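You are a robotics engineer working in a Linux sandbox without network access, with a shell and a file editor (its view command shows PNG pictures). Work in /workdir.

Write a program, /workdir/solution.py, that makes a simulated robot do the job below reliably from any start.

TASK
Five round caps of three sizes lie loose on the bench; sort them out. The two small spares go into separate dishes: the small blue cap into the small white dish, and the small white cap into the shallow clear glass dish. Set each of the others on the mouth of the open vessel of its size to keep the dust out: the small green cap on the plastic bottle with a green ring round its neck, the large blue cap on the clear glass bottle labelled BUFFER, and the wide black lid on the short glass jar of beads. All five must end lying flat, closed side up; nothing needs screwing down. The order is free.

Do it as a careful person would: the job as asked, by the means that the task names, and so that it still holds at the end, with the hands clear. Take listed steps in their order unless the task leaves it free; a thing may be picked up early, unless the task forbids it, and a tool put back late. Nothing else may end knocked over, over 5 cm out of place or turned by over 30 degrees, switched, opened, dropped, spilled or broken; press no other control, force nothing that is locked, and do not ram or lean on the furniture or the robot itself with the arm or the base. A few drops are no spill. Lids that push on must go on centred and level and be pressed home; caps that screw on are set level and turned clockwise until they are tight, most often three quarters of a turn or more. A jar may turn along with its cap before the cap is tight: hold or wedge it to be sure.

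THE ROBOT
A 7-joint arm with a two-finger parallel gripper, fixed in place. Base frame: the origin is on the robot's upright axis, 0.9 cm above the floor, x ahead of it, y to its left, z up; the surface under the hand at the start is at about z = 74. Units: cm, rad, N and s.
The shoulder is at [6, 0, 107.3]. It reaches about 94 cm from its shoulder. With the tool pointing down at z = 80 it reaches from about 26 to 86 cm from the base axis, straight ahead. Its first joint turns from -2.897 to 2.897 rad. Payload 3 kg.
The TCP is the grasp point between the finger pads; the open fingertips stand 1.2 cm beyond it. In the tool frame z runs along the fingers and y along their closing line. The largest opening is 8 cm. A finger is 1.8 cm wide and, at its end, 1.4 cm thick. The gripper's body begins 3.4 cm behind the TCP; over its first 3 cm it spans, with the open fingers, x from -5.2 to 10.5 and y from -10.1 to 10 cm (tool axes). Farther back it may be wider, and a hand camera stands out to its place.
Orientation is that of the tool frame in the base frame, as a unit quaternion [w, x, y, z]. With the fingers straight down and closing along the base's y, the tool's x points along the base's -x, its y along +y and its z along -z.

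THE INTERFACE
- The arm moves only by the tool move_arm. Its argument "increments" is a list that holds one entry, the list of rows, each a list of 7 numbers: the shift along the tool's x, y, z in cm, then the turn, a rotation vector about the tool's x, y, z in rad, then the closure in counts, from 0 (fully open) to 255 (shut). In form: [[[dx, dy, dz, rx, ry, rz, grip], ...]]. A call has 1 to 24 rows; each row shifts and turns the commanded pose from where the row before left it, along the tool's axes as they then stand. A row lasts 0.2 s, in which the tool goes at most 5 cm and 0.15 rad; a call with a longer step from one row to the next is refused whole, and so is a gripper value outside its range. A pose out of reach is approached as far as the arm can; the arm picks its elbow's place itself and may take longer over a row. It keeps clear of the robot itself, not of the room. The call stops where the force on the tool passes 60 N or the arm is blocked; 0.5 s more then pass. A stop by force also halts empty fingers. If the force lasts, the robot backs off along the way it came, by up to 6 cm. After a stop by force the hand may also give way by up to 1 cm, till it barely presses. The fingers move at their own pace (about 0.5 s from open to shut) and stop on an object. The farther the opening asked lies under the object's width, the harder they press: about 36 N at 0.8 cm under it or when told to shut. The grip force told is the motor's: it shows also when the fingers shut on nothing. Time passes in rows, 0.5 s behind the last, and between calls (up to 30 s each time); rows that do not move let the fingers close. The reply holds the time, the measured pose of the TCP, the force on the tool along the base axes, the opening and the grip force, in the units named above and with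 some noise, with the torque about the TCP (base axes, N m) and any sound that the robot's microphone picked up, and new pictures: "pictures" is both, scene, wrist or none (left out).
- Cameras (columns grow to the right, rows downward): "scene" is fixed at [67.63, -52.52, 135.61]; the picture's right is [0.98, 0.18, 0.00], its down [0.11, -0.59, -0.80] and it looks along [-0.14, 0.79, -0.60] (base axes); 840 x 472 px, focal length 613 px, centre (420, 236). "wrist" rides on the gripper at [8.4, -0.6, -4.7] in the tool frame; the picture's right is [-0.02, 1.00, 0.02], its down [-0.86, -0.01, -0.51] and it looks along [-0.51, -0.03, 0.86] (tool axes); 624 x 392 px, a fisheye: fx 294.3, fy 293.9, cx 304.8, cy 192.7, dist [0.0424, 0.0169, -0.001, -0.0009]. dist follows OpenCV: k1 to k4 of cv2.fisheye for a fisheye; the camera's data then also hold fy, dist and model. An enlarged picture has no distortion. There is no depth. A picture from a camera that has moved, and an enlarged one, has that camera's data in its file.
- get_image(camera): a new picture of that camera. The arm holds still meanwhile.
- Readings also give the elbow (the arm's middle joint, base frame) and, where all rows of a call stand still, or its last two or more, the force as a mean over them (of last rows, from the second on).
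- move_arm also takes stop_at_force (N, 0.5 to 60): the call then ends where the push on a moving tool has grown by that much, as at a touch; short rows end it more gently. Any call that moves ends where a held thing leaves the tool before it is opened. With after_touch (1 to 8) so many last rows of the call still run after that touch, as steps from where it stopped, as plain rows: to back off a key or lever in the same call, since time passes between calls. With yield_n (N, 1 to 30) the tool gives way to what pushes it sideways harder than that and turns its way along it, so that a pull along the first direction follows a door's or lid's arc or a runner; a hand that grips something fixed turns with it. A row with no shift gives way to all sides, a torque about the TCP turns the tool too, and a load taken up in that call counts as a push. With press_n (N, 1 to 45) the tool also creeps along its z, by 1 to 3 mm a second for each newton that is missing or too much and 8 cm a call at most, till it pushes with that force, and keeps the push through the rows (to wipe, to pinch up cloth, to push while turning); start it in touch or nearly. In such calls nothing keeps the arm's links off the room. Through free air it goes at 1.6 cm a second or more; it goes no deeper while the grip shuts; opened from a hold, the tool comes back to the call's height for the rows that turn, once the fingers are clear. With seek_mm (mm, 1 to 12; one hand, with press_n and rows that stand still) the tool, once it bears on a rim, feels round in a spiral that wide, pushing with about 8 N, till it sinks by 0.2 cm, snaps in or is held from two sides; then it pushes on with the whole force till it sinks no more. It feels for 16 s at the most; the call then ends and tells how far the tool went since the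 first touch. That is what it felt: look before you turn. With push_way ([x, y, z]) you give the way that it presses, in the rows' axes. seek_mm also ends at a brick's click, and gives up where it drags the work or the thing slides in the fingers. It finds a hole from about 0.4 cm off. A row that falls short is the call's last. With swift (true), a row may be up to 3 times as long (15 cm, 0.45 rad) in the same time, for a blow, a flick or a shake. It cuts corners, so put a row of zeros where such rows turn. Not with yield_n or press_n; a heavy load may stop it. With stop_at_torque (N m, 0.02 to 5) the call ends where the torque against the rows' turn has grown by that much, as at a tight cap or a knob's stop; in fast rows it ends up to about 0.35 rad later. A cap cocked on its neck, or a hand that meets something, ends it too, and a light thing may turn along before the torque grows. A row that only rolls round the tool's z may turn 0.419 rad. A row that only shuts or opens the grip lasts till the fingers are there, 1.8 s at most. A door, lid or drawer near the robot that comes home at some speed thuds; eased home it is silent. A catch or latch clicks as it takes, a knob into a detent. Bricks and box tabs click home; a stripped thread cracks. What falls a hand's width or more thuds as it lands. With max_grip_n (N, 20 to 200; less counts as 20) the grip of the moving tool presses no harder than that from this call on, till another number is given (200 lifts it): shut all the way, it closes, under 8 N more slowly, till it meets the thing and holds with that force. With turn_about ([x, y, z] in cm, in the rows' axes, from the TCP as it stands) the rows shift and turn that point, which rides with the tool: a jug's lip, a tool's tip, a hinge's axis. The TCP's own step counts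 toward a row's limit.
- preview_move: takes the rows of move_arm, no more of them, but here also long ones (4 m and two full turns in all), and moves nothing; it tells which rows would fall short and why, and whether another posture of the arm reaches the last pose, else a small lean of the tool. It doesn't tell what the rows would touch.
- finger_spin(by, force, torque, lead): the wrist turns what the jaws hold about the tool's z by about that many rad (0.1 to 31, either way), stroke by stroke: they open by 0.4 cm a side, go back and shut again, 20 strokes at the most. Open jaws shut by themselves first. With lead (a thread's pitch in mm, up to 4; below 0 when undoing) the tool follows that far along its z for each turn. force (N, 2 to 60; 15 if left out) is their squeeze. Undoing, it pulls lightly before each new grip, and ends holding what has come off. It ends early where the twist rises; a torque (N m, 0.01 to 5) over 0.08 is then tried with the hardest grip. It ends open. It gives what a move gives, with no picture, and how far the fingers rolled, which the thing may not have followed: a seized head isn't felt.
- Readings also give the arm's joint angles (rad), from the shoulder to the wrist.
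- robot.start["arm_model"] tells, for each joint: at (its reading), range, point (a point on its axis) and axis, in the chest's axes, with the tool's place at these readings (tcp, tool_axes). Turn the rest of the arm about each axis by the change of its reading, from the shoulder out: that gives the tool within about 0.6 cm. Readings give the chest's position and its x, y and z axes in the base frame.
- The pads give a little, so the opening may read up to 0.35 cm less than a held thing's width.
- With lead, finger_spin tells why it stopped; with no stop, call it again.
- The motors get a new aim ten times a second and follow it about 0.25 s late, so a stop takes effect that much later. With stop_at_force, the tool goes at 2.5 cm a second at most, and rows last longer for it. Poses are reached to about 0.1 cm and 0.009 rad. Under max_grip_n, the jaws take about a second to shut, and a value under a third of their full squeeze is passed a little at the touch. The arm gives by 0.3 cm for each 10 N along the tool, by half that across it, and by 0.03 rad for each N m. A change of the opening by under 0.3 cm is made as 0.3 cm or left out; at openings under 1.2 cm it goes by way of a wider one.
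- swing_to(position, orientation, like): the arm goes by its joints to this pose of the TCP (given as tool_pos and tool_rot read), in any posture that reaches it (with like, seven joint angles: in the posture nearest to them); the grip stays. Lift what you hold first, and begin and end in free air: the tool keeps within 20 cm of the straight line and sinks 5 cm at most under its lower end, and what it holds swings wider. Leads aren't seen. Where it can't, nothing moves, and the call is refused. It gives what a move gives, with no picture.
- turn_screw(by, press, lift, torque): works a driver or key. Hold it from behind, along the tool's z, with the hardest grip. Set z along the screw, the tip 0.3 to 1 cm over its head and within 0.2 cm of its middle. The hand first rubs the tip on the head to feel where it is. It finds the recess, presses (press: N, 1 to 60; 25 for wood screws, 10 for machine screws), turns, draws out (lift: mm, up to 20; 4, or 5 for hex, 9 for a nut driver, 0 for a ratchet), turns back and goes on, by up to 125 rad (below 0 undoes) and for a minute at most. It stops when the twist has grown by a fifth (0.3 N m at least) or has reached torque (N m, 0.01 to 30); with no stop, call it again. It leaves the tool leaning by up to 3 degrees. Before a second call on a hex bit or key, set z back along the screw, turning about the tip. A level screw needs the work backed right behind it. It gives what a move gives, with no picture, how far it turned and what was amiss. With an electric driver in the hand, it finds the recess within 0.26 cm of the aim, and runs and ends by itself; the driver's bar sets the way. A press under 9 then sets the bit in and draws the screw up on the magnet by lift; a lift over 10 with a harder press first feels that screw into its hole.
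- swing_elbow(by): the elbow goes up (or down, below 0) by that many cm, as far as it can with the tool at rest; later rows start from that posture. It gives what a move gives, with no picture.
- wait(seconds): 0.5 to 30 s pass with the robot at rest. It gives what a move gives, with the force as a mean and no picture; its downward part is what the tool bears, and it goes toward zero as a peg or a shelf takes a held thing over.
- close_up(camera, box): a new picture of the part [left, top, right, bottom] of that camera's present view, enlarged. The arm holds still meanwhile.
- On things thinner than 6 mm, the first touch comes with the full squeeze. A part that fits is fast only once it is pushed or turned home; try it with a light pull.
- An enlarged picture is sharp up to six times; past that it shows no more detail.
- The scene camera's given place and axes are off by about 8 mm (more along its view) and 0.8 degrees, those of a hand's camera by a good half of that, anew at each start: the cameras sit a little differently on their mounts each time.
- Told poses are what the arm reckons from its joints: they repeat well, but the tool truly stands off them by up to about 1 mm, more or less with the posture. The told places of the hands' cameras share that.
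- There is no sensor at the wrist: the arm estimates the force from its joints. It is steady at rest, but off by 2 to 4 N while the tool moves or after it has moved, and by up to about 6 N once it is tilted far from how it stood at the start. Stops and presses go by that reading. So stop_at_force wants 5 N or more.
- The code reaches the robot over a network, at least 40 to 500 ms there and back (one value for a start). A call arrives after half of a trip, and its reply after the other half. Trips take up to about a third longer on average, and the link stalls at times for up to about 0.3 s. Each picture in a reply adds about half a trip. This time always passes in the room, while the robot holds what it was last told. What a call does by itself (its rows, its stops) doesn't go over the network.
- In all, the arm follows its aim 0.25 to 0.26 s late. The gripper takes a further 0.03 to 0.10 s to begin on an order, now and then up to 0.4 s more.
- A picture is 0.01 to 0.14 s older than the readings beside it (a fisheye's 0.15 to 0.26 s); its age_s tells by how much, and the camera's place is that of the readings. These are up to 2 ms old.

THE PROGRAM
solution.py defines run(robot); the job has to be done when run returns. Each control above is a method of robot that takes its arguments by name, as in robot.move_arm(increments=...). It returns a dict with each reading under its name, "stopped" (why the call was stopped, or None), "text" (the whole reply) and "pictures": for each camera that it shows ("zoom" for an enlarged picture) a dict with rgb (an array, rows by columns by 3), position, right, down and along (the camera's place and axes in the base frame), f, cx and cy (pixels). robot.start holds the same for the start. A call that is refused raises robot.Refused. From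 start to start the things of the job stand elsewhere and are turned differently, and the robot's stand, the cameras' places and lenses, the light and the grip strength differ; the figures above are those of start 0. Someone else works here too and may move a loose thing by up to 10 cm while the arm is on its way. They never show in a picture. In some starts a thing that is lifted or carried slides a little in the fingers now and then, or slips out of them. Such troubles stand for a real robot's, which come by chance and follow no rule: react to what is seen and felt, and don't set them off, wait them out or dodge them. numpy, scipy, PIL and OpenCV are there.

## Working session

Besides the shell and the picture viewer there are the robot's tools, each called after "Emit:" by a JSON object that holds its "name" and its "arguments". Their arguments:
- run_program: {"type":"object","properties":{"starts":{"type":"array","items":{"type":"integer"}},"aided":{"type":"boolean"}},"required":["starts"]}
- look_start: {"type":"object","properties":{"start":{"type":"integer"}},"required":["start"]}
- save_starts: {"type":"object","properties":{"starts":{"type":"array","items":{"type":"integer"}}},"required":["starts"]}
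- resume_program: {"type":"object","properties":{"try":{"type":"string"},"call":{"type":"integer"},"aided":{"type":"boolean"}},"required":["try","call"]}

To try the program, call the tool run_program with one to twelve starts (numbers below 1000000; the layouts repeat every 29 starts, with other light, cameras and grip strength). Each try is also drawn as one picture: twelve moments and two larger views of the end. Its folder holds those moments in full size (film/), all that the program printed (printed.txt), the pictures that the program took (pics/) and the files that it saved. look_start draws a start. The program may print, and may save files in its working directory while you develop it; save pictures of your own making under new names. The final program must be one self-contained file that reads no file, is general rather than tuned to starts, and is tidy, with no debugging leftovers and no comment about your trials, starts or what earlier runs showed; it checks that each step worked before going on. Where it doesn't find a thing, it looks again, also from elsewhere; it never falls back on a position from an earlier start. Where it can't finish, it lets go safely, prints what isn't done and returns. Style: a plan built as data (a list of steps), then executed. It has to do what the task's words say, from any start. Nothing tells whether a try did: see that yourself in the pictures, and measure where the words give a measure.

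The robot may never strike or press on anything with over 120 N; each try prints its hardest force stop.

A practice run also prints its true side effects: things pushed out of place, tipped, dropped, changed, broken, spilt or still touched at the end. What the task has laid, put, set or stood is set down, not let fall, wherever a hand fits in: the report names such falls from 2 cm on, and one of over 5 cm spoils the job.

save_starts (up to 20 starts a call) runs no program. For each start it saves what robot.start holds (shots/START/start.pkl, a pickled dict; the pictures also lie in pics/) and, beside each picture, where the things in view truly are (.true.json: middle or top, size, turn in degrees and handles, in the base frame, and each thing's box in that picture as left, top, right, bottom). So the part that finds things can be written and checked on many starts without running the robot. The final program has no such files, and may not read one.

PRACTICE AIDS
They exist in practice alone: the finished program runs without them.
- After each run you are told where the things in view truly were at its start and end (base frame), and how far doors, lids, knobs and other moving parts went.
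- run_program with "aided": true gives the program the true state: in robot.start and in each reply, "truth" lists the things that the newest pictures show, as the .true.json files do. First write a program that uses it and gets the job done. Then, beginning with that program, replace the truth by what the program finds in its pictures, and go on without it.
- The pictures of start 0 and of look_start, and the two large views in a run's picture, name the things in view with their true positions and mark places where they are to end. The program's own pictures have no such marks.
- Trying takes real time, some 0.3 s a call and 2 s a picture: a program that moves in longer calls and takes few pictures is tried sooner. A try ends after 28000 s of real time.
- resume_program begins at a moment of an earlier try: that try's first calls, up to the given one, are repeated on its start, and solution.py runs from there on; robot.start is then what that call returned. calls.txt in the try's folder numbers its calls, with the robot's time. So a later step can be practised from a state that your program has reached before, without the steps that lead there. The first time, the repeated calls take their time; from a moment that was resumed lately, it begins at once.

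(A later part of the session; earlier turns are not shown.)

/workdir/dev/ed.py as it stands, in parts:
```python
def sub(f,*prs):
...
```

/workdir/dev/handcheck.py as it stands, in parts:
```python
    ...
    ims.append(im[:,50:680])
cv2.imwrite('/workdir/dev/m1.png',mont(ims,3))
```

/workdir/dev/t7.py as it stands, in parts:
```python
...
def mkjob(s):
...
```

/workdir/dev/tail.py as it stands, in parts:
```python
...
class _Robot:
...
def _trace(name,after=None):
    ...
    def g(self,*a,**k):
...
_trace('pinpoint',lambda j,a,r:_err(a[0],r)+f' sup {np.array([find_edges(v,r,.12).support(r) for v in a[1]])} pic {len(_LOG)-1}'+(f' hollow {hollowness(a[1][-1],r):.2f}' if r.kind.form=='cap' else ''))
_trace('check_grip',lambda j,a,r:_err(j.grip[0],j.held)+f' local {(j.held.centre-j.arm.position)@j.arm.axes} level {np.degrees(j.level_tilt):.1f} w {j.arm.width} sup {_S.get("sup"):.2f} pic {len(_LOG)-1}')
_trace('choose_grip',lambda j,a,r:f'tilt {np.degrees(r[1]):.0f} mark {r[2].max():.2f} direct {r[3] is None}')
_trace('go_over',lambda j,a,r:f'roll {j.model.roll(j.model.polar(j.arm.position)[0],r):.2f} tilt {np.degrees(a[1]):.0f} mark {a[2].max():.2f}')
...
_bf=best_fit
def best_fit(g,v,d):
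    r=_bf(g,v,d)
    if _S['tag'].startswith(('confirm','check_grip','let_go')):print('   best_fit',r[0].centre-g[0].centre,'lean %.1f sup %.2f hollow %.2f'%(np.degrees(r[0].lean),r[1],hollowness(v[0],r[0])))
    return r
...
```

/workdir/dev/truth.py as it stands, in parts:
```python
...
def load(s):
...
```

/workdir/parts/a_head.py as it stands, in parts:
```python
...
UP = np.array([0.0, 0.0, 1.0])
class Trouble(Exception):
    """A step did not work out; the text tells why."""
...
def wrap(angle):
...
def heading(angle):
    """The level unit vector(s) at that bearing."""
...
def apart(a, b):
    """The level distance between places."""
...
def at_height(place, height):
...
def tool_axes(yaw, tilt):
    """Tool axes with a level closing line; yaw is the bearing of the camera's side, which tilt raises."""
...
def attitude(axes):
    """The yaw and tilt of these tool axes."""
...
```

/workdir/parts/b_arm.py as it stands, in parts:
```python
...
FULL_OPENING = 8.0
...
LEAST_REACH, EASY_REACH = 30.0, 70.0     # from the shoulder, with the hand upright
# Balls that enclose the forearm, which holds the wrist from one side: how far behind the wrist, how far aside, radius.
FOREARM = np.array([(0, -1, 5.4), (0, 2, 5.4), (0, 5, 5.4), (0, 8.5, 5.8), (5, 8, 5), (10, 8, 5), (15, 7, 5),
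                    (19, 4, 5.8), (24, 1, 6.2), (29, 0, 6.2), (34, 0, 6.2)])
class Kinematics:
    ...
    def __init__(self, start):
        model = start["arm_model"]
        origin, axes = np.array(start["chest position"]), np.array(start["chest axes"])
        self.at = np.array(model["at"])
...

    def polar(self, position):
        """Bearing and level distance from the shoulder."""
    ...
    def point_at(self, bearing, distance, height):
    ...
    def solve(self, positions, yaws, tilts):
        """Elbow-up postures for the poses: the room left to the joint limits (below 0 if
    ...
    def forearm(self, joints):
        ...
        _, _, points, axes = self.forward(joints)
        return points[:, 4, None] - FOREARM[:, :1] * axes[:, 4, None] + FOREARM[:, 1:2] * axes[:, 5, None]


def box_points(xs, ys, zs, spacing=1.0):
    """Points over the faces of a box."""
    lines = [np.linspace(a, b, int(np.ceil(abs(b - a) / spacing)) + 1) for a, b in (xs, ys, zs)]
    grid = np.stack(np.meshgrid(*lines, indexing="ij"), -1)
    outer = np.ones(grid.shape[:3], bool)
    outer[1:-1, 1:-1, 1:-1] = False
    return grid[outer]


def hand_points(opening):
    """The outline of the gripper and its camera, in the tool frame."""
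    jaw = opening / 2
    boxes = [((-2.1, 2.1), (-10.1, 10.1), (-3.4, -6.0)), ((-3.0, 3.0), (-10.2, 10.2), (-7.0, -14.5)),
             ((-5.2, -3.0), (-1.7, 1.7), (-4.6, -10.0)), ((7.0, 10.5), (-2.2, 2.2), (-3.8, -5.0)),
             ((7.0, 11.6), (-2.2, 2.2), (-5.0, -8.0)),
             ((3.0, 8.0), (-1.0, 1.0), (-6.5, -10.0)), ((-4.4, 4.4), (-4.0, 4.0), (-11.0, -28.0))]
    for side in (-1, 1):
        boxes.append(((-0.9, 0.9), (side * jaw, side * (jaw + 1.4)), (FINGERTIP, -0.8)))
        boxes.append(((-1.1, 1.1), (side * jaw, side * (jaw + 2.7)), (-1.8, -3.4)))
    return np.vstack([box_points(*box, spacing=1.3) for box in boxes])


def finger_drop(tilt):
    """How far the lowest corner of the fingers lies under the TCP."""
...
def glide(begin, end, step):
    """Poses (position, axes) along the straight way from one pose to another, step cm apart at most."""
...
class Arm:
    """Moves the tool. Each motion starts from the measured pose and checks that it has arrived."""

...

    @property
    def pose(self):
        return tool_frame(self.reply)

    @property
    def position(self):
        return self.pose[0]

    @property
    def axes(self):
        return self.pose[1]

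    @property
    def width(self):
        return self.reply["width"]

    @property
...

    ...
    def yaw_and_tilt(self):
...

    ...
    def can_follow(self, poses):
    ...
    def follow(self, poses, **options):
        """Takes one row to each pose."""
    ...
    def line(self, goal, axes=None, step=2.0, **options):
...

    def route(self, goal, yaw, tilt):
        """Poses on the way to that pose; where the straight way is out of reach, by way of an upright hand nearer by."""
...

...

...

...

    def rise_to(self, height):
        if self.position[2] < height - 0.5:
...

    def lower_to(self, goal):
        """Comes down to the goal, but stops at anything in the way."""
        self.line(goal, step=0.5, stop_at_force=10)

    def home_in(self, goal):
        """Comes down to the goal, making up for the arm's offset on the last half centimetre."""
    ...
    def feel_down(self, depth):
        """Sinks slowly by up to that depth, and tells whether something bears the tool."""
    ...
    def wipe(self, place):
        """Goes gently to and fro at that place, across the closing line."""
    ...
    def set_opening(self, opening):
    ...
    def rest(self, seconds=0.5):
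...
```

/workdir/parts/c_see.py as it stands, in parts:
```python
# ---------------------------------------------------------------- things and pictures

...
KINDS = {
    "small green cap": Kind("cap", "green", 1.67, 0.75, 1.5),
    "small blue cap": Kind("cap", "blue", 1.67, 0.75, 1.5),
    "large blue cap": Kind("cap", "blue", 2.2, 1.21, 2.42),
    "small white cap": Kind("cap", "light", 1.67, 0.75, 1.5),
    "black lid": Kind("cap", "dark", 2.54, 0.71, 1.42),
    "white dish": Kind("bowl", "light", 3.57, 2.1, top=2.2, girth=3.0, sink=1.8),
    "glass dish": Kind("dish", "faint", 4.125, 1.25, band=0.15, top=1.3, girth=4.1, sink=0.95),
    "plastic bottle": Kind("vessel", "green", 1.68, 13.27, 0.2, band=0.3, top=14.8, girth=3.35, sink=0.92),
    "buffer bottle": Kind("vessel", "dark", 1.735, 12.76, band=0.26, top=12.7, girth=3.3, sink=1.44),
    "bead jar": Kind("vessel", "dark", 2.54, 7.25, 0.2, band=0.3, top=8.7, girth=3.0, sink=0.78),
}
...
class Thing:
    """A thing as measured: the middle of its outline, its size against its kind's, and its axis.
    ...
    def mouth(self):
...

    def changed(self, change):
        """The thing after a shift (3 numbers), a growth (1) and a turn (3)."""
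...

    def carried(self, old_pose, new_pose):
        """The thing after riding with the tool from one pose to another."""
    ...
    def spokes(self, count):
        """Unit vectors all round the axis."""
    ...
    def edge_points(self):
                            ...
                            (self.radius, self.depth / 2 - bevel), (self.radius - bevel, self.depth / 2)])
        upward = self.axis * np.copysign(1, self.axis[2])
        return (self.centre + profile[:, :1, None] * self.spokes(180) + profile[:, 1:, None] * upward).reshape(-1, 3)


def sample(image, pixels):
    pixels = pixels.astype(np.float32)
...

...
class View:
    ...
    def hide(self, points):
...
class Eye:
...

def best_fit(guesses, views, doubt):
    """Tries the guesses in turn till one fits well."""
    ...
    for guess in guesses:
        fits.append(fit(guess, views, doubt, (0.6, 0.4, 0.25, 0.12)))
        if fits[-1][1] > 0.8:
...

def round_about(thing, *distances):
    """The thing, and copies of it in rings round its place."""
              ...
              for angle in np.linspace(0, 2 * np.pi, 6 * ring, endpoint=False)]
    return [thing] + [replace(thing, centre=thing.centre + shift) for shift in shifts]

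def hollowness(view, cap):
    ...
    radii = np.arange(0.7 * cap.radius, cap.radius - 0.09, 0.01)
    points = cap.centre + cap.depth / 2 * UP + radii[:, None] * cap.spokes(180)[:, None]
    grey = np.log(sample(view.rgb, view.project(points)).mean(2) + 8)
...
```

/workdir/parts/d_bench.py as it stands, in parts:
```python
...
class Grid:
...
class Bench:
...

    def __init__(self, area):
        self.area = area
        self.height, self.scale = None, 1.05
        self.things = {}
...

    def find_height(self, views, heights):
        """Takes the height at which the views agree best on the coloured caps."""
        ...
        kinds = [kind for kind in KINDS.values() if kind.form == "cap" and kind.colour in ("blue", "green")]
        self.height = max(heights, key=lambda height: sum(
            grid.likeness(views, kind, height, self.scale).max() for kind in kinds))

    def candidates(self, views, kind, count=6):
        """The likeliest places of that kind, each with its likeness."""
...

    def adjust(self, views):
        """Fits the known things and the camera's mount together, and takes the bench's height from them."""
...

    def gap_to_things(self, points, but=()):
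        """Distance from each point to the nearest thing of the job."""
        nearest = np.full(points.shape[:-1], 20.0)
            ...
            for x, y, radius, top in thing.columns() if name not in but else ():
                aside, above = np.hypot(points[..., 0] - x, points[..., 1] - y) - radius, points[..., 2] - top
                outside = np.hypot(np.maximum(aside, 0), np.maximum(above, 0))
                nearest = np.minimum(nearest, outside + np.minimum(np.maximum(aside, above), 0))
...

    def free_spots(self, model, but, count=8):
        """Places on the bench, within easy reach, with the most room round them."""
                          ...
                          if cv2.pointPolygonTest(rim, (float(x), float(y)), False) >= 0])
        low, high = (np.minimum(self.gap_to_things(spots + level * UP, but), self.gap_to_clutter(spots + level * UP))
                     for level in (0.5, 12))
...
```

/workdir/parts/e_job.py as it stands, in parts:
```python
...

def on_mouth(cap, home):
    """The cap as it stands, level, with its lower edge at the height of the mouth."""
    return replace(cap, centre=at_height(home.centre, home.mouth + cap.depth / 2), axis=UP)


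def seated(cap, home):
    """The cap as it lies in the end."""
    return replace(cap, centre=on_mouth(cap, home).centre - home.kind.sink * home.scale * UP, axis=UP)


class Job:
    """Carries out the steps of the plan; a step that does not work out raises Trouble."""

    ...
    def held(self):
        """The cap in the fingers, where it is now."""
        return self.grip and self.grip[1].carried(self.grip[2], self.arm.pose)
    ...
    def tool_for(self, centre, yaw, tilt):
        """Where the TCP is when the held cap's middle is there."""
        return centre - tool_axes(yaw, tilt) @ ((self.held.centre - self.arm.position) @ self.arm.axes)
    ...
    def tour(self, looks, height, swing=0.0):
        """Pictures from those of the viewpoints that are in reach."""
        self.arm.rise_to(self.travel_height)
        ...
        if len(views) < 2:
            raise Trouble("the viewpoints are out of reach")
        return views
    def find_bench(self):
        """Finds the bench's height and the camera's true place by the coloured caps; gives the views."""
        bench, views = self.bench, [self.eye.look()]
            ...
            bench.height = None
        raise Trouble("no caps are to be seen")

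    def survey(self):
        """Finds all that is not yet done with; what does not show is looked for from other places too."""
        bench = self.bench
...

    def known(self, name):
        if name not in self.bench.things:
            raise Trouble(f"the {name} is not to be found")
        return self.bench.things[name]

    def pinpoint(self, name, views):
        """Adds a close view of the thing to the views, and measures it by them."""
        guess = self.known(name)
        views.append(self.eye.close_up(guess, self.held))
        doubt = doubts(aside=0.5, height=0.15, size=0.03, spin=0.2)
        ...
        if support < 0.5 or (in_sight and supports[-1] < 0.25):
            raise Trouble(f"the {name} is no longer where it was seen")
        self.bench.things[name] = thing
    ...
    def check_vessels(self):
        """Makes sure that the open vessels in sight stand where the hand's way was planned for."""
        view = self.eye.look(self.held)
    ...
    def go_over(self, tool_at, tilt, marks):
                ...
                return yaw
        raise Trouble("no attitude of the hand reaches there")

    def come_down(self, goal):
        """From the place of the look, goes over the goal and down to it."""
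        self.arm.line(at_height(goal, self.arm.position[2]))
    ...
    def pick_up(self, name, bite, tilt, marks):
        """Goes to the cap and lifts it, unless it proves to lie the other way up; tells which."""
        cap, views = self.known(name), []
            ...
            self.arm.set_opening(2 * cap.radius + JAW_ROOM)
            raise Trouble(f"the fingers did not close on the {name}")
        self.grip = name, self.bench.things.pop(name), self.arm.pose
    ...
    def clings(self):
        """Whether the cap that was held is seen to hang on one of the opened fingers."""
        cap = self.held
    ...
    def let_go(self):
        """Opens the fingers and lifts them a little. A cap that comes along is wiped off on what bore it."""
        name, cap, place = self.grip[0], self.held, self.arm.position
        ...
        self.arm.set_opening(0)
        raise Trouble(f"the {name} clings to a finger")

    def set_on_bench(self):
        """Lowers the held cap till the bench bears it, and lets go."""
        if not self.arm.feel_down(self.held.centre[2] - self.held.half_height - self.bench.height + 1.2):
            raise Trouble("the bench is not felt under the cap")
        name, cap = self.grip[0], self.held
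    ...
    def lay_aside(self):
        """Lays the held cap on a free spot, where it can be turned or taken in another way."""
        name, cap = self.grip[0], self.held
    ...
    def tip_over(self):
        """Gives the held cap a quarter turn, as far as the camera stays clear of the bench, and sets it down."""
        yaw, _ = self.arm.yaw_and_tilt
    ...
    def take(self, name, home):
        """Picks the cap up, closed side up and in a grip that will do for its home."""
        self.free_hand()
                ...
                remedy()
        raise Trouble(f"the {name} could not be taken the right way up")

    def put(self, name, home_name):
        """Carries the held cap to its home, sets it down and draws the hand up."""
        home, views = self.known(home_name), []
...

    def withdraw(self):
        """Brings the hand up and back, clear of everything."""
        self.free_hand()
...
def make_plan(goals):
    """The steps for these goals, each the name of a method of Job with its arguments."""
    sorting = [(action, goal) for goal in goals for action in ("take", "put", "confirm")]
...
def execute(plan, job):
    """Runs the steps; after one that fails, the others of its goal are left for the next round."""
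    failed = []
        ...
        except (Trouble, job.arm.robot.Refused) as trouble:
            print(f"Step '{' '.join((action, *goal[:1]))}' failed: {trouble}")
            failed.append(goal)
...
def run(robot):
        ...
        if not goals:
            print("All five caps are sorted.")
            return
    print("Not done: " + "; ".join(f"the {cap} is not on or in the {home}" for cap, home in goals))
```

```bash
cd /workdir && mkdir -p dev/old/parts_v2 && cp parts/*.py dev/old/parts_v2/ && cat > /tmp/e1.py <<'EOF'
import sys;sys.path.insert(0,'/workdir/dev')
from ed import sub
s=open('/workdir/parts/b_arm.py').read()
a=s.index('    def route(self, goal, yaw, tilt):');b=s.index('    def rise_to(self, height):')
s=s[:a]+'''    def through(self, stages):
        """Poses, a row apart, from the present one through the given ones."""
        poses = [self.pose]
        for stage in stages:
            poses += glide(poses[-1], stage, 2.6)
        return poses[1:]

'''+s[b:]
open('/workdir/parts/b_arm.py','w').write(s)
sub('parts/b_arm.py','''        return points[:, 4, None] - FOREARM[:, :1] * axes[:, 4, None] + FOREARM[:, 1:2] * axes[:, 5, None]
''','''        return points[:, 4, None] - FOREARM[:, :1] * axes[:, 4, None] + FOREARM[:, 1:2] * axes[:, 5, None]

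    def way(self, begin, end):
        """Positions, yaws and tilts from one (position, yaw, tilt) to another; where the straight
        way is out of reach, the hand turns upright and nearer by."""
        def eased(corner):
            bearing, distance = self.polar(corner)
            return np.array([*self.point_at(bearing, min(distance, EASY_REACH), corner[2]), corner[3], 0.0])

        def way_through(*corners):
            stages = [corners[0]]
            for old, new in zip(corners, corners[1:]):
                swing = wrap(self.polar(new)[0] - self.polar(old)[0]) - (new[3] - old[3])
                count = max(np.linalg.norm(new[:3] - old[:3]) / 2.5, np.hypot(swing, new[4] - old[4]) / 0.1)
                stages += list(np.linspace(old, new, int(count) + 2)[1:])
            (bearings, distances), (_, _, heights, rolls, tilts) = self.polar(stages), np.transpose(stages)
            positions = list(map(self.point_at, bearings, np.maximum(distances, LEAST_REACH), heights))
            return np.array(positions), bearings + np.pi - rolls, tilts

        first, last = (np.array([*place, self.roll(self.polar(place)[0], yaw), tilt]) for place, yaw, tilt in (begin, end))
        straight = way_through(first, last)
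        if abs(last[3] - first[3]) < 0.3 or self.solve(*straight)[0].min() > 0.15:
            return straight
        return way_through(first, eased(first), eased(last), last)
''','''FOREARM = np.array([(0, -1, 5.4), (0, 2, 5.4),''','''FOREARM = np.array([(0, -0.8, 5.2), (0, 2, 5.4),''',
'''        """Comes down to the goal, but stops at anything in the way."""''','''        """Comes down to the goal, but stops at anything in the way."""''')

sub('parts/c_see.py','''def best_fit(guesses, views, doubt):''','''def best_fit(guesses, views, doubt, reaches=(0.6, 0.4, 0.25, 0.12)):''',
'''fit(guess, views, doubt, (0.6, 0.4, 0.25, 0.12)))''','''fit(guess, views, doubt, reaches))''',
'''    @property
    def lean(self):
        return np.arccos(min(abs(self.axis[2]), 1.0))
''','''    @property
    def sink(self):
        return self.kind.sink * self.scale

    @property
    def upward(self):
        return self.axis * np.copysign(1, self.axis[2])

    @property
    def lean(self):
        return np.arccos(min(self.upward[2], 1.0))

    @property
    def flat(self):
        return self.lean < 0.17
''','''        upward = self.axis * np.copysign(1, self.axis[2])
        return (self.centre + profile[:, :1, None] * self.spokes(180) + profile[:, 1:, None] * upward).reshape(-1, 3)''',
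'''        points = profile[:, :1, None] * self.spokes(180) + profile[:, 1:, None] * self.upward
        return self.centre + points.reshape(-1, 3)''',
'cap.centre + cap.depth / 2 * UP + radii','cap.centre + cap.depth / 2 * cap.upward + radii',
'''def sample(image, pixels):''','''def on_mouth(cap, home):
    """The cap as it stands, level, with its lower edge at the height of the mouth."""
    return replace(cap, centre=at_height(home.centre, home.mouth + cap.depth / 2), axis=UP)


def seated(cap, home):
    """The cap as it lies in the end."""
    return on_mouth(cap, home).shifted(-home.sink * UP)


def sample(image, pixels):''',
'''    def changed(self, change):''','''    def shifted(self, shift):
        return replace(self, centre=self.centre + shift)

    def changed(self, change):''',
'''[replace(thing, centre=thing.centre + shift) for shift in shifts]''','''[thing.shifted(shift) for shift in shifts]''')

s=open('/workdir/parts/d_bench.py').read()
a=s.index('    def candidates(self');b=s.index('    def adjust(self')
s=s[:a]+'''    def candidates(self, views, kind, base, count=6):
        """The likeliest places of that kind standing at the height base, each with its likeness."""
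        grid = Grid(self.area, 0.14 if kind.band else 0.25)
        sizes = self.scale * (np.linspace(0.94, 1.06, 7) if kind.band else np.ones(1))
        scores = np.array([grid.likeness(views, kind, base, size) for size in sizes])
        best, found = scores.max(0), []
        for _ in range(count):
            row, column = np.unravel_index(best.argmax(), best.shape)
            size = sizes[scores[:, row, column].argmax()]
            centre = at_height(grid.low + grid.cell * np.array([column, row]), base + kind.level * size)
            found.append((best[row, column], Thing(kind, centre, size)))
            cv2.circle(best, (int(column), int(row)), int(2.5 / grid.cell), -1, -1)
        taken = [thing for thing in self.things.values() if kind.form != "cap" or thing.kind.form == "cap"]
        return [(likeness, guess) for likeness, guess in found if likeness > 0.15 and all(
            np.linalg.norm(guess.centre - other.centre) > 2.5 or abs(guess.radius - other.radius) > 1.3 for other in taken)]

    def identify(self, views, kind, base, slack=1):
        """The thing of that kind at the height base, or None; slack widens the bounds on its height and size."""
        guesses = self.candidates(views, kind, base)
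        best, best_score, best_support = None, 1.05, 0.5
        for likeness, guess in guesses:
            thing, support = fit(guess, views, slack * doubts(aside=0.5, height=0.4, size=0.04))
            error = max(abs(thing.foot - base) / (0.9 + 0.03 * kind.level), abs(thing.scale / self.scale - 1) / 0.09)
            if error < slack and support > 0.6 / slack and likeness + support * slack > best_score:
                best, best_score, best_support = thing, likeness + support * slack, support
        if kind.form == "cap" and slack == 1 and guesses and not (best and best_support > 0.85 and best.foot < base + 0.45):
            thing, support = fit_askew([best] if best else [guess for _, guess in guesses[:3]], views, base, self.scale)
            if support > max(best_support, 0.6) and not thing.flat:
                return thing
        return best

    def find(self, views, names, slack=1):
        """Looks for the named things anew; what is not seen is forgotten."""
        for name in names:
            self.things.pop(name, None)
        for name in filter(names.__contains__, KINDS):
            thing = self.identify(views, KINDS[name], self.height, slack)
            if thing:
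                self.things[name] = thing

    def find_capped(self, views, name, vessel_name):
        """Looks for a cap on top of its vessel, whose neck it would hide."""
        kind = KINDS[vessel_name]
        cap = self.identify(views, KINDS[name], self.height + (kind.top - kind.sink / 2) * self.scale)
        if cap:
            self.things[name] = cap
            self.things[vessel_name] = Thing(kind, at_height(cap.centre, self.height + kind.level * self.scale), self.scale)

'''+s[b:]
open('/workdir/parts/d_bench.py','w').write(s)
sub('parts/d_bench.py','''    def gap_to_things(self, points, but=()):
        """Distance from each point to the nearest thing of the job."""''','''    def gap_to_things(self, points, but=(), berth=0):
        """Distance from each point to the nearest thing of the job, the tall ones taken berth cm wider."""''',
'''                aside, above = np.hypot(points[..., 0] - x, points[..., 1] - y) - radius, points[..., 2] - top
''','''                aside = np.hypot(points[..., 0] - x, points[..., 1] - y) - radius - berth * (thing.kind.form == "vessel")
                above = points[..., 2] - top
''','''    def __init__(self, area):
        self.area = area
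''','''    def __init__(self, area, start_height):
        self.area, self.start_height = area, start_height
''','''    def find_height(self, views, heights):''','''    @property
    def travel_height(self):
        """A height of the TCP at which the hand clears all things."""
        if self.height is None:
            return self.start_height
        return self.height + self.scale * max(kind.top for kind in KINDS.values()) + 6.5

    def find_height(self, views):''','''max(heights, key=''','''max(self.start_height - np.arange(20, 52), key=''')
sub('parts/c_see.py','''def round_about(''','''def fit_askew(guesses, views, base, scale):
    """The best fit of a cap that leans on something or stands on its edge, near one of the guesses."""
    askew = [Thing(guess.kind, guess.centre, scale, np.cos(lean) * UP + np.sin(lean) * heading(yaw))
             for guess in guesses for lean, spacing in ((0.5, 60), (np.pi / 2, 30)) for yaw in np.radians(spacing * np.arange(6))]
    return max((fit(replace(cap, centre=at_height(cap.centre, base + cap.half_height)), views,
                    doubts(aside=0.7, height=0.3, size=0.01, lean=0.2, spin=0.3), (0.6, 0.4, 0.25, 0.12)) for cap in askew),
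               key=lambda pair: pair[1])


def round_about(''')
EOF
python3 /tmp/e1.py && git -C /workdir status 2>/dev/null | head -1
rm parts/e_job.py
cat > parts/e_plan.py <<'EOF'
# ---------------------------------------------------------------- choosing the hand's attitude and way

YAWS = np.radians(np.arange(0, 360, 3))
TILTS = np.radians([0, 12, 20, 25, 30, 35, 40, 45, 50])
BEST_TILT = np.radians(20)          # a cap that stands along the pads' grooves is apt to cling to them
TILT_COSTS = np.maximum(2.2 * (BEST_TILT - TILTS), 0.5 * (TILTS - BEST_TILT))
TURNING_TILTS = np.radians([53, 30, 5, -15, -32])
JOINT_ROOM = 0.08                   # kept to the joints' limits
LOOK_BACK = 6.0                     # from this far back, the camera looks down past the fingers
JAW_ROOM = 1.4                      # how much wider than a cap the jaws open to take it
FULL_BITE, SMALL_BITE, LEAST_BITE = 1.4, 0.55, 0.3      # how far down a cap's side the fingers reach
ROOMY, SNUG, TIGHT = 1.0, 0.5, 0.1  # marks of attitudes, roughly their gap to the nearest thing


@dataclass
class Approach:
    """How a cap is to be taken, and where it goes then."""
    bite: float
    tilt: float
    taking: np.ndarray           # the marks of the yaws where it lies
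    remedy: str = None           # what has to be done first, if it cannot go to its home in that grip
    putting: np.ndarray = None   # the marks of the yaws at its home
    shift: np.ndarray = None     # off the middle of its home


def grip_point(cap, bite, yaw, tilt):
    """Where the TCP goes so that the fingers reach that far down the cap's side."""
    tip = np.maximum(cap.half_height - bite - 1.2 * np.abs(np.sin(tilt)), 0.3 - cap.half_height)
    return cap.centre + np.multiply.outer(tip + finger_drop(tilt), UP) - 0.5 * np.sin(tilt)[..., None] * heading(yaw)


def bite_for(home):
    """The fingers do not fit into the bowl, so its cap is held by the very top."""
    return SMALL_BITE if home.kind.form == "bowl" else FULL_BITE


def opening_for(cap):
    return 2 * cap.radius + JAW_ROOM


def best_tilt(marks):
    """The index of the tilt to choose, given the best mark of each."""
    return (np.where(marks > TIGHT, marks, -np.inf) - TILT_COSTS).argmax()


class Planner:
    """Finds attitudes and ways in which the arm keeps clear of what is known to be on the bench."""

    def __init__(self, model, bench):
        self.model, self.bench = model, bench

    def gaps(self, positions, yaws, tilts, outline, but=(), berth=0):
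        """For each pose, the gap between the arm (with that outline of the hand) and all else, and the joints' room."""
        room, joints = self.model.solve(positions, yaws, tilts)
        gaps, reached = np.full(len(room), -np.inf), room > JOINT_ROOM
        hand = positions[reached, None] + outline @ tool_axes(yaws, tilts)[reached].transpose(0, 2, 1)
        forearm, radii = self.model.forearm(joints)[reached], FOREARM[:, 2] + 0.3
        things, clutter = (np.minimum(gap(hand).min(1), (gap(forearm) - radii).min(1))
                           for gap in (partial(self.bench.gap_to_things, but=but, berth=berth), self.bench.gap_to_clutter))
        clutter = np.maximum(clutter, 0.5 + 0.2 * clutter)      # the map shows the clutter larger than it is
        gaps[reached] = np.minimum.reduce([things, clutter, (forearm[..., 2] - radii).min(1) - self.bench.height])
        return gaps, room

    def marks(self, tool_at, tilts, opening, but):
        """For each tilt and yaw, how good that attitude is at the place tool_at(yaw, tilt); -inf if out of reach."""
        tilts, yaws = (grid.ravel() for grid in np.meshgrid(tilts, YAWS, indexing="ij"))
        low = tool_at(yaws, tilts)
        high = low * (1, 1, 0) + self.bench.travel_height * UP
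        gap, room = self.gaps(low, yaws, tilts, hand_points(opening), but)
        for positions in (high, high - LOOK_BACK * heading(yaws)):
            room = np.minimum(room, self.model.solve(positions, yaws, tilts)[0])
        marks = np.minimum(gap, 1.4) + 0.04 * np.minimum(gap, 6) + 0.5 * (np.minimum(room, 0.5) - 0.5)
        return np.where(room > JOINT_ROOM, marks, -np.inf).reshape(-1, len(YAWS))

    def landings(self, name, home_name):
        """Places for the cap, as shifts off the middle of its home, and the marks at each.

        Where the middle of the wide dish is hard to get at, its near half will do.
        """
        cap, home = self.bench.known(name), self.bench.known(home_name)

        def marks_at(shift):
            tool_at = partial(grip_point, seated(cap, home).shifted(shift), bite_for(home))
            return self.marks(tool_at, TILTS, opening_for(cap), [name, home_name]) - 0.1 * shift.any()

        shifts = [np.zeros(3)]
        marks = [marks_at(shifts[0])]
        if home.kind.form == "dish" and marks[0].max() < ROOMY:
            bearings = self.model.polar(home.centre)[0] + np.radians([105, 135, 180, 225, 255])
            shifts += list(0.55 * (home.radius - cap.radius) * heading(bearings))
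            marks += map(marks_at, shifts[1:])
        if home.kind.form == "bowl" and marks[0][TILTS <= BEST_TILT].max() > TIGHT:
            marks[0][TILTS > BEST_TILT] = -np.inf      # a steeper hand keeps the cap too far from the bowl's floor
        return shifts, np.array(marks)

    def approach(self, name, home_name):
        """How to take the cap."""
        cap = self.bench.known(name)
        facing = -np.ones(len(YAWS)) if cap.flat else heading(YAWS) @ cap.axis / np.sin(cap.lean)
        if not cap.upright:
            turning = self.marks(partial(grip_point, cap, cap.radius), TURNING_TILTS, opening_for(cap), [name]).min(0)
            turning[facing > -0.998] = -np.inf
            if turning.max() > SNUG:
                return Approach(cap.radius, TURNING_TILTS[0], turning, "tip_over")
        for bite in (FULL_BITE, LEAST_BITE):
            taking = self.marks(partial(grip_point, cap, bite), TILTS, opening_for(cap), [name])
            taking[:, np.abs(facing) < 0.995] = -np.inf
            if taking.max() > TIGHT:
                break
        shifts, putting = self.landings(name, home_name)
        if min(taking.max(), putting.max()) <= TIGHT:
            raise Trouble("there is no room or reach for the hand")
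        both = np.minimum(taking.max(1), putting.max((0, 2)))
        best, good_enough = best_tilt(both), max(TIGHT, min(ROOMY, taking.max(), putting.max()) - 0.3)
        if cap.upright and cap.flat and bite == FULL_BITE and both[best] > good_enough:
            place = putting[:, best].max(1).argmax()
            return Approach(bite_for(self.bench.known(home_name)), TILTS[best], taking[best],
                            putting=putting[place, best], shift=shifts[place])
        best = best_tilt(taking.max(1))
        return Approach(bite, TILTS[best], taking[best], "lay_aside")

    def lowest_heights(self, positions, yaws, tilts, outline):
        """For each pose, how far down the TCP may go with that outline well clear of everything."""
        bottom = self.bench.height + 1.5 - (tool_axes(yaws, tilts)[:, 2] @ outline.T).min()
        heights = np.arange(self.bench.travel_height, bottom, -1.0)
        lowered = np.array([at_height(position, height) for height in heights for position in positions])
        gap, _ = self.gaps(lowered, np.tile(yaws, len(heights)), np.tile(tilts, len(heights)), outline, berth=3)
        free = np.logical_and.accumulate(gap.reshape(len(heights), -1) > 2)
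        return heights[np.maximum(free.sum(0) - 1, 0)]


EOF
cat > parts/f_job.py <<'EOF'
# ---------------------------------------------------------------- the job

HOVER = 3.0       # how high over its home a cap is held while the home is measured
RELEASE = 0.7     # how much the jaws open to let a cap go
SEAT_TRIES = [np.zeros(3), *0.1 * heading(np.arange(6) * np.pi / 3), *0.2 * heading(np.arange(10) * np.pi / 5)]

# Viewpoints: bearing off the middle of the work, distance from the shoulder, the hand's roll, its tilt.
FIRST_LOOKS = [(bearing, 46, -np.pi, 0.45) for bearing in np.linspace(-0.6, 0.6, 5)]
MORE_LOOKS = ([(bearing, 70, -np.pi, 0.7) for bearing in np.linspace(0.52, -0.52, 6)]
              + [(bearing, 57, -np.pi, 0.6) for bearing in np.linspace(-0.62, 0.62, 6)]
              + [(0.3, 55, -1.6, 0.3), (0.15, 56, 0.0, 0.5), (-0.15, 60, 0.0, 0.0), (-0.3, 55, 1.5, 0.3)])


@dataclass
class Grip:
    """A cap in the fingers."""
    name: str
    cap: Thing       # as measured ...
    pose: tuple      # ... with the tool in this pose
    trail: list = field(default_factory=list)      # the poses through which it has been carried


class Job:
    """Carries out the steps of the plan; a step that does not work out raises Trouble."""

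    def __init__(self, robot):
        self.arm = Arm(robot)
        self.model = self.arm.model
        self.eye = Eye(robot, self.arm)
        scene, start_height = robot.start["pictures"]["scene"], self.arm.position[2]
        drop = start_height - 33 - scene["position"][2]      # the scene camera is aimed at the middle of the work
        self.bearing = self.model.polar(scene["position"] + np.multiply(scene["along"], drop / scene["along"][2]))[0]
        corners = [self.model.point_at(self.bearing + bearing, distance, 0)[:2]
                   for bearing in np.linspace(-1.1, 1.1, 9) for distance in (25, 104)]
        self.bench = Bench(np.array([np.min(corners, 0), np.max(corners, 0)]), start_height)
        self.planner = Planner(self.model, self.bench)
        self.placed = {}        # cap: home, for the caps that are set down there
        self.approach = None    # of the cap that was taken last
        self.grip = None
        self.stale = True       # whether things may stand otherwise than when last surveyed

    @property
    def held(self):
        """The cap in the fingers, where it is now."""
        return self.grip and self.grip.cap.carried(self.grip.pose, self.arm.pose)

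    def tool_for(self, centre, yaw, tilt):
        """Where the TCP is when the held cap's middle is there."""
        return centre - tool_axes(yaw, tilt) @ ((self.held.centre - self.arm.position) @ self.arm.axes)

    # ------------------------------------------------------------ getting about

    def route(self, goal, yaw, tilt):
        """Poses on the way to that pose, or to one over it.

        The empty hand goes high over all things. A cap is kept as low as they allow, so that it cannot fall far.
        """
        here = self.arm.position
        begin, end = (at_height(place, max(place[2], self.bench.travel_height)) for place in (here, goal))
        positions, yaws, tilts = self.model.way((begin, *self.arm.yaw_and_tilt), (end, yaw, tilt))
        if self.grip:
            outline = np.vstack([hand_points(self.arm.width), (self.held.edge_points()[::10] - here) @ self.arm.axes])
            heights = self.planner.lowest_heights(positions, yaws, tilts, outline)
            heights[[0, -1]] = np.maximum(heights[[0, -1]], (here[2], goal[2]))
            positions[:, 2] = ndimage.grey_closing(ndimage.maximum_filter1d(heights, 3), 5)
        return self.arm.through(zip(positions, tool_axes(yaws, tilts)))

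    def travel(self, route):
        if self.grip:
            self.grip.trail += route
        self.arm.follow(route)

    def go_over(self, tool_at, tilt, marks, hover=0.0):
        """Travels to where the camera looks down on the place tool_at(yaw, tilt), in the best yaw that the arm accepts."""
        rolls = self.model.roll(self.model.polar(tool_at(YAWS, np.full(len(YAWS), tilt)))[0], YAWS)
        roll = self.model.roll(self.model.polar(self.arm.position)[0], self.arm.yaw_and_tilt[0])
        ranking = np.argsort(0.04 * np.abs(rolls - roll) - marks)
        for yaw in YAWS[ranking[marks[ranking] > TIGHT][:20]]:
            low, axes = tool_at(yaw, tilt), tool_axes(yaw, tilt)
            route = self.route(low + hover * UP - LOOK_BACK * heading(yaw), yaw, tilt)
            if self.arm.can_follow(route + glide((at_height(low, route[-1][0][2]), axes), (low, axes), 3.0)):
                self.travel(route)
                self.check_vessels()
                return yaw
        raise Trouble("no attitude of the hand reaches there")

    def come_down(self, goal):
        """From the place of the look, goes over the goal and down to it."""
        self.travel(self.route(goal, *self.arm.yaw_and_tilt))
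        self.arm.lower_to(goal)

    # ------------------------------------------------------------ looking

    def tour(self, looks, height, swing=0.0):
        """Pictures from those of the viewpoints that are in reach."""
        views = []
        for bearing, distance, roll, tilt in looks:
            bearing += self.bearing + swing
            route = self.route(self.model.point_at(bearing, distance, height), bearing + np.pi - roll, tilt)
            if self.arm.can_follow(route):
                self.travel(route)
                views.append(self.eye.look())
        if len(views) < 2:
            raise Trouble("the viewpoints are out of reach")
        return views

    def find_bench(self):
        """Finds the bench's height and the camera's true place by the coloured caps; gives the views."""
        bench, views = self.bench, [self.eye.look()]
        caps = [name for name, kind in KINDS.items() if kind.form == "cap"]
        for swing in (0.0, 0.45, -0.45):
            views += self.tour(FIRST_LOOKS, bench.travel_height, swing)
            bench.find_height(views)
            bench.find(views, [name for name in caps if KINDS[name].colour in ("blue", "green")], slack=3)
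            if bench.things:
                bench.adjust(views)
            if len(bench.things) >= 2:
                bearings = [self.model.polar(thing.centre)[0] for thing in bench.things.values()]
                self.bearing = (self.bearing + np.mean(bearings)) / 2
                views += self.tour(MORE_LOOKS, bench.travel_height + 6)
                bench.adjust(views)
                bench.find(views, caps, slack=2)
                bench.adjust(views)
                return views
            bench.height = None
        raise Trouble("no caps are to be seen")

    def pinpoint(self, name, views):
        """Adds a close view of the thing to the views, and measures it by them."""
        guess = self.bench.known(name)
        views.append(self.eye.close_up(guess, self.held))
        doubt = doubts(aside=0.5, height=0.15, size=0.03, lean=0.0 if guess.flat else 0.05, spin=0.2)
        guess, support = best_fit(round_about(guess, 0.7), views[:1], doubt)
        thing, supports = fit_all([guess], views, doubt, (0.4, 0.2, 0.12))[0]
        in_sight = find_edges(views[-1], thing, 0.12).sought > 30
        if support < 0.5 or (in_sight and supports[-1] < 0.25):
            raise Trouble(f"the {name} is no longer where it was seen")
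        self.bench.things[name] = thing
        return thing

    def check_vessels(self):
        """Makes sure that the open vessels in sight stand where the hand's way was planned for."""
        view = self.eye.look(self.held)
        for name, thing in self.bench.things.items():
            steep = apart(thing.centre, view.position) < min(22, 1.5 * (view.position[2] - thing.mouth))
            if (thing.kind.form == "vessel" and steep and not self.bench.is_covered(thing)
                    and find_edges(view, thing, 0.6).sought > 60 and fit(thing, [view], doubts(0.5, 0.3))[1] < 0.3):
                raise Trouble(f"the {name} is no longer where it was seen")

    def check_grip(self):
        """Measures where the cap sits in the fingers now; tells whether it has kept its attitude."""
        cap, (x, _, z) = self.held, self.arm.axes.T
        view = self.eye.close_up(cap)
        if not self.arm.holds_something:
            raise Trouble(f"the {self.grip.name} is not in the fingers")
        slid = [cap.shifted(0.4 * way) for way in (0, -UP, z, -x, x, -z, -2 * UP, 2 * z)]
        seen, support = best_fit(slid, [view], doubts(aside=0.25, height=0.25), (0.3, 0.2, 0.12))
        if support > 0.6:
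            self.grip.cap, self.grip.pose = seen, self.arm.pose
        return support > 0.6

    def clings(self):
        """Whether the cap that was held is seen to hang on one of the opened fingers."""
        cap = self.held
        view, play = self.eye.close_up(cap), self.arm.width / 2 - cap.radius
        for side in (-1, 1):
            guess = cap.shifted(side * play * self.arm.axes[:, 1])
            seen, support = fit(guess, [view], doubts(aside=0.3, height=0.3, lean=0.08), (0.4, 0.25, 0.12))
            if support > 0.6 and np.linalg.norm(seen.centre - guess.centre) < 0.5:
                return True
        return False

    def lies_right(self, name, home_name):
        """Whether a close view shows the cap in or on its home, flat and closed side up."""
        home = self.bench.known(home_name)
        cap = seated(self.bench.known(name), home)
        if apart(cap.centre, self.arm.position + LOOK_BACK * heading(self.arm.yaw_and_tilt[0])) > 3:
            bearing, distance = self.model.polar(cap.centre)
            viewpoint = self.model.point_at(bearing, np.clip(distance - 9, 44, 80), self.bench.travel_height + 2)
            self.travel(self.route(viewpoint, bearing, np.interp(distance, (50, 85), (0.3, 0.8))))
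        view = self.eye.close_up(replace(cap, scale=cap.scale * max(1, home.radius / cap.radius - 0.7)))
        seen, support = best_fit(round_about(cap, 0.8, 1.7), [view], doubts(aside=0.6, height=0.3, lean=0.08))
        leeway, least_support = (0.35, 0.7) if home.kind.form == "vessel" else (home.radius - cap.radius + 0.2, 0.5)
        return (support > least_support and apart(seen.centre, cap.centre) < leeway and seen.flat
                and abs(seen.centre[2] - cap.centre[2]) < 0.6 * home.sink and hollowness(view, seen) < HOLLOW)

    def is_home(self, name, home_name):
        """Whether the cap has come to lie where it belongs."""
        cap, home = self.bench.known(name), self.bench.known(home_name)
        sunk = cap.flat and apart(cap.centre, home.centre) < home.radius and 0.5 < (home.mouth - cap.foot) / home.sink < 1.7
        return sunk and (home.kind.form == "vessel" or self.lies_right(name, home_name))

    # ------------------------------------------------------------ handling

    def pick_up(self, name):
        """Goes to the cap and lifts it, unless it proves to lie the other way up; tells which."""
        cap, views, bite, tilt = self.bench.known(name), [], self.approach.bite, self.approach.tilt
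        yaw = self.go_over(partial(grip_point, cap, bite), tilt, self.approach.taking)
        self.arm.set_opening(opening_for(cap))
        cap = self.pinpoint(name, views)
        if not cap.on_edge and cap.upright == (hollowness(views[0], cap) > HOLLOW):
            self.bench.things[name] = replace(cap, axis=-cap.axis)
            return False
        self.come_down(grip_point(cap, bite, yaw, tilt) + (cap.half_height + 3) * UP)
        cap = self.pinpoint(name, views)
        self.arm.home_in(grip_point(cap, bite, yaw, tilt))
        self.arm.set_opening(0)
        if abs(self.arm.width - 2 * cap.radius) > 0.45:
            self.arm.set_opening(opening_for(cap))
            raise Trouble(f"the fingers did not close on the {name}")
        self.grip = Grip(name, self.bench.things.pop(name), self.arm.pose)
        self.travel(glide(self.arm.pose, (self.arm.position + 2 * UP, self.arm.axes), 0.7))
        self.check_grip()
        return True

    def let_go(self, may_retake=True):
        """Opens the fingers and lifts them a little. A cap that comes along is wiped off on what bore it."""
        name, cap, place = self.grip.name, self.held, self.arm.position
        self.arm.set_opening(self.arm.width + RELEASE)
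        for depth in (0.1, 0.2, 0.3):
            self.arm.line(place + 1.3 * UP, step=0.4)
            if not self.clings():
                break
            self.arm.wipe(place - depth * UP)
        else:
            if may_retake:
                self.arm.set_opening(0)
                raise Trouble(f"the {name} clings to a finger")
        self.grip, self.bench.things[name] = None, cap
        self.arm.line(place + 4 * UP, step=0.7)

    def set_on_bench(self):
        """Lowers the held cap till the bench bears it, and lets go."""
        if not self.arm.feel_down(self.held.centre[2] - self.held.half_height - self.bench.height + 1.2):
            raise Trouble("the bench is not felt under the cap")
        name, cap = self.grip.name, self.held
        self.let_go()
        axis = cap.axis * ((1, 1, 0) if cap.lean > 1.25 else UP)
        cap = replace(cap, axis=axis / np.linalg.norm(axis))
        self.bench.things[name] = replace(cap, centre=at_height(cap.centre, self.bench.height + cap.half_height))

    def lay_aside(self):
        """Lays the held cap on a free spot, where it can be turned or taken in another way."""
        cap, tilt, options = self.held, self.arm.yaw_and_tilt[1], []
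        for spot in self.bench.free_spots(self.model):
            tool_at = partial(self.tool_for, spot + cap.half_height * UP)
            marks = self.planner.marks(tool_at, [tilt, *TURNING_TILTS[::2]], opening_for(cap), [])
            options.append((10 * min(marks[0].max(), ROOMY) + max(marks[1:].min(0).max(), -3), tool_at, marks[0]))
        _, tool_at, marks = max(options, key=lambda option: option[0])
        yaw = self.go_over(tool_at, tilt, marks, hover=2.0)
        self.come_down(tool_at(yaw, tilt) + 1.5 * UP)
        self.check_grip()
        self.set_on_bench()

    def tip_over(self):
        """Gives the held cap a quarter turn, as far as the camera stays clear of the bench, and sets it down."""
        yaw, _ = self.arm.yaw_and_tilt
        for tilt in TURNING_TILTS[0] - np.radians(np.arange(90, 50, -1)):
            axes = tool_axes(yaw, tilt)
            cap = self.held.carried(self.arm.pose, (np.zeros(3), axes))
            if (hand_points(0) @ axes[2]).min() > cap.centre[2] - cap.half_height + 0.2:
                break
        self.travel(glide(self.arm.pose, (self.arm.position + UP, axes), 2.0))
        self.set_on_bench()

    def seat(self, home):
        """Lowers the held cap onto the middle of its home, and feels about there till it sinks in."""
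        for shift in SEAT_TRIES:
            self.arm.line(self.arm.position + (home.mouth + 1.5 - self.held.foot) * UP)
            if not self.check_grip():
                raise Trouble("the cap sits askew in the fingers")
            rim = self.arm.position + on_mouth(self.held, home).centre - self.held.centre + shift
            with suppress(Stopped):
                self.arm.home_in(rim + 0.45 * UP)
                if not self.arm.feel_down(home.sink + 1.5):
                    raise Trouble("nothing is felt under the cap")
            if rim[2] - self.arm.position[2] > 0.62 * home.sink:
                return
        raise Trouble("the cap does not sink into place")

    def free_hand(self):
        """Raises and opens the hand, after bringing a cap that it still holds back by the way it came."""
        if self.grip:
            with suppress(Stopped):      # the loss of a cap stops the first motion after it
                self.arm.line(self.arm.position + 0.3 * UP)
            self.arm.rest()
            if self.arm.holds_something:
                way_back = self.grip.trail[::-1]
                nearest = np.argmin([apart(position, self.arm.position) for position, _ in way_back])
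                with suppress(Trouble):
                    self.arm.follow(self.arm.through(way_back[nearest:-2]))
                self.set_on_bench()
            self.grip = None
        self.arm.rise_to(self.bench.travel_height)
        if self.arm.closure:
            self.arm.set_opening(FULL_OPENING)

    # ------------------------------------------------------------ the steps

    def survey(self):
        """Finds all that is not yet done with; what does not show is looked for from other places too."""
        self.free_hand()
        bench, first_time = self.bench, self.bench.height is None
        names = [name for name in KINDS if name not in (*self.placed, *self.placed.values())]
        views = self.find_bench() if first_time else self.tour(FIRST_LOOKS + MORE_LOOKS, bench.travel_height + 6)
        bench.find(views, names)
        missing = [name for name in names if name not in bench.things]
        if missing:
            views = self.tour(FIRST_LOOKS + MORE_LOOKS, bench.travel_height + 3, swing=0.1)
            bench.find(views, missing)
        elif first_time:
            bench.adjust(views)
        for name, home_name in GOALS:
            if name not in bench.things and KINDS[home_name].form == "vessel":
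                bench.find_capped(views, name, home_name)
        bench.stands += [thing.centre for thing in bench.things.values()]
        bench.map_clutter(views)
        self.stale = False

    def take(self, name, home_name):
        """Picks the cap up, closed side up and in a grip that will do for its home."""
        self.free_hand()
        if self.stale:
            self.survey()
        if self.is_home(name, home_name):
            self.placed[name] = home_name
            return
        for _ in range(10):
            self.approach = self.planner.approach(name, home_name)
            if self.pick_up(name):
                if not self.approach.remedy:
                    return
                getattr(self, self.approach.remedy)()
        raise Trouble(f"the {name} could not be taken the right way up")

    def put(self, name, home_name):
        """Carries the held cap to its home, sets it down and draws the hand up."""
        if name in self.placed:
            return
        home, views, shift, tilt = self.bench.known(home_name), [], self.approach.shift, self.arm.yaw_and_tilt[1]
        tool_at = partial(self.tool_for, seated(self.held, home).centre + shift)
        yaw = self.go_over(tool_at, tilt, self.approach.putting, hover=home.sink + HOVER)
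        home = self.pinpoint(home_name, views)
        self.come_down(self.tool_for(on_mouth(self.held, home).centre + shift + HOVER * UP, yaw, tilt))
        home = self.pinpoint(home_name, views)
        if home.kind.form == "bowl" or shift.any():      # there the fingers have to stay over the rim
            self.check_grip()
            place = self.tool_for(home.centre + shift, yaw, tilt)
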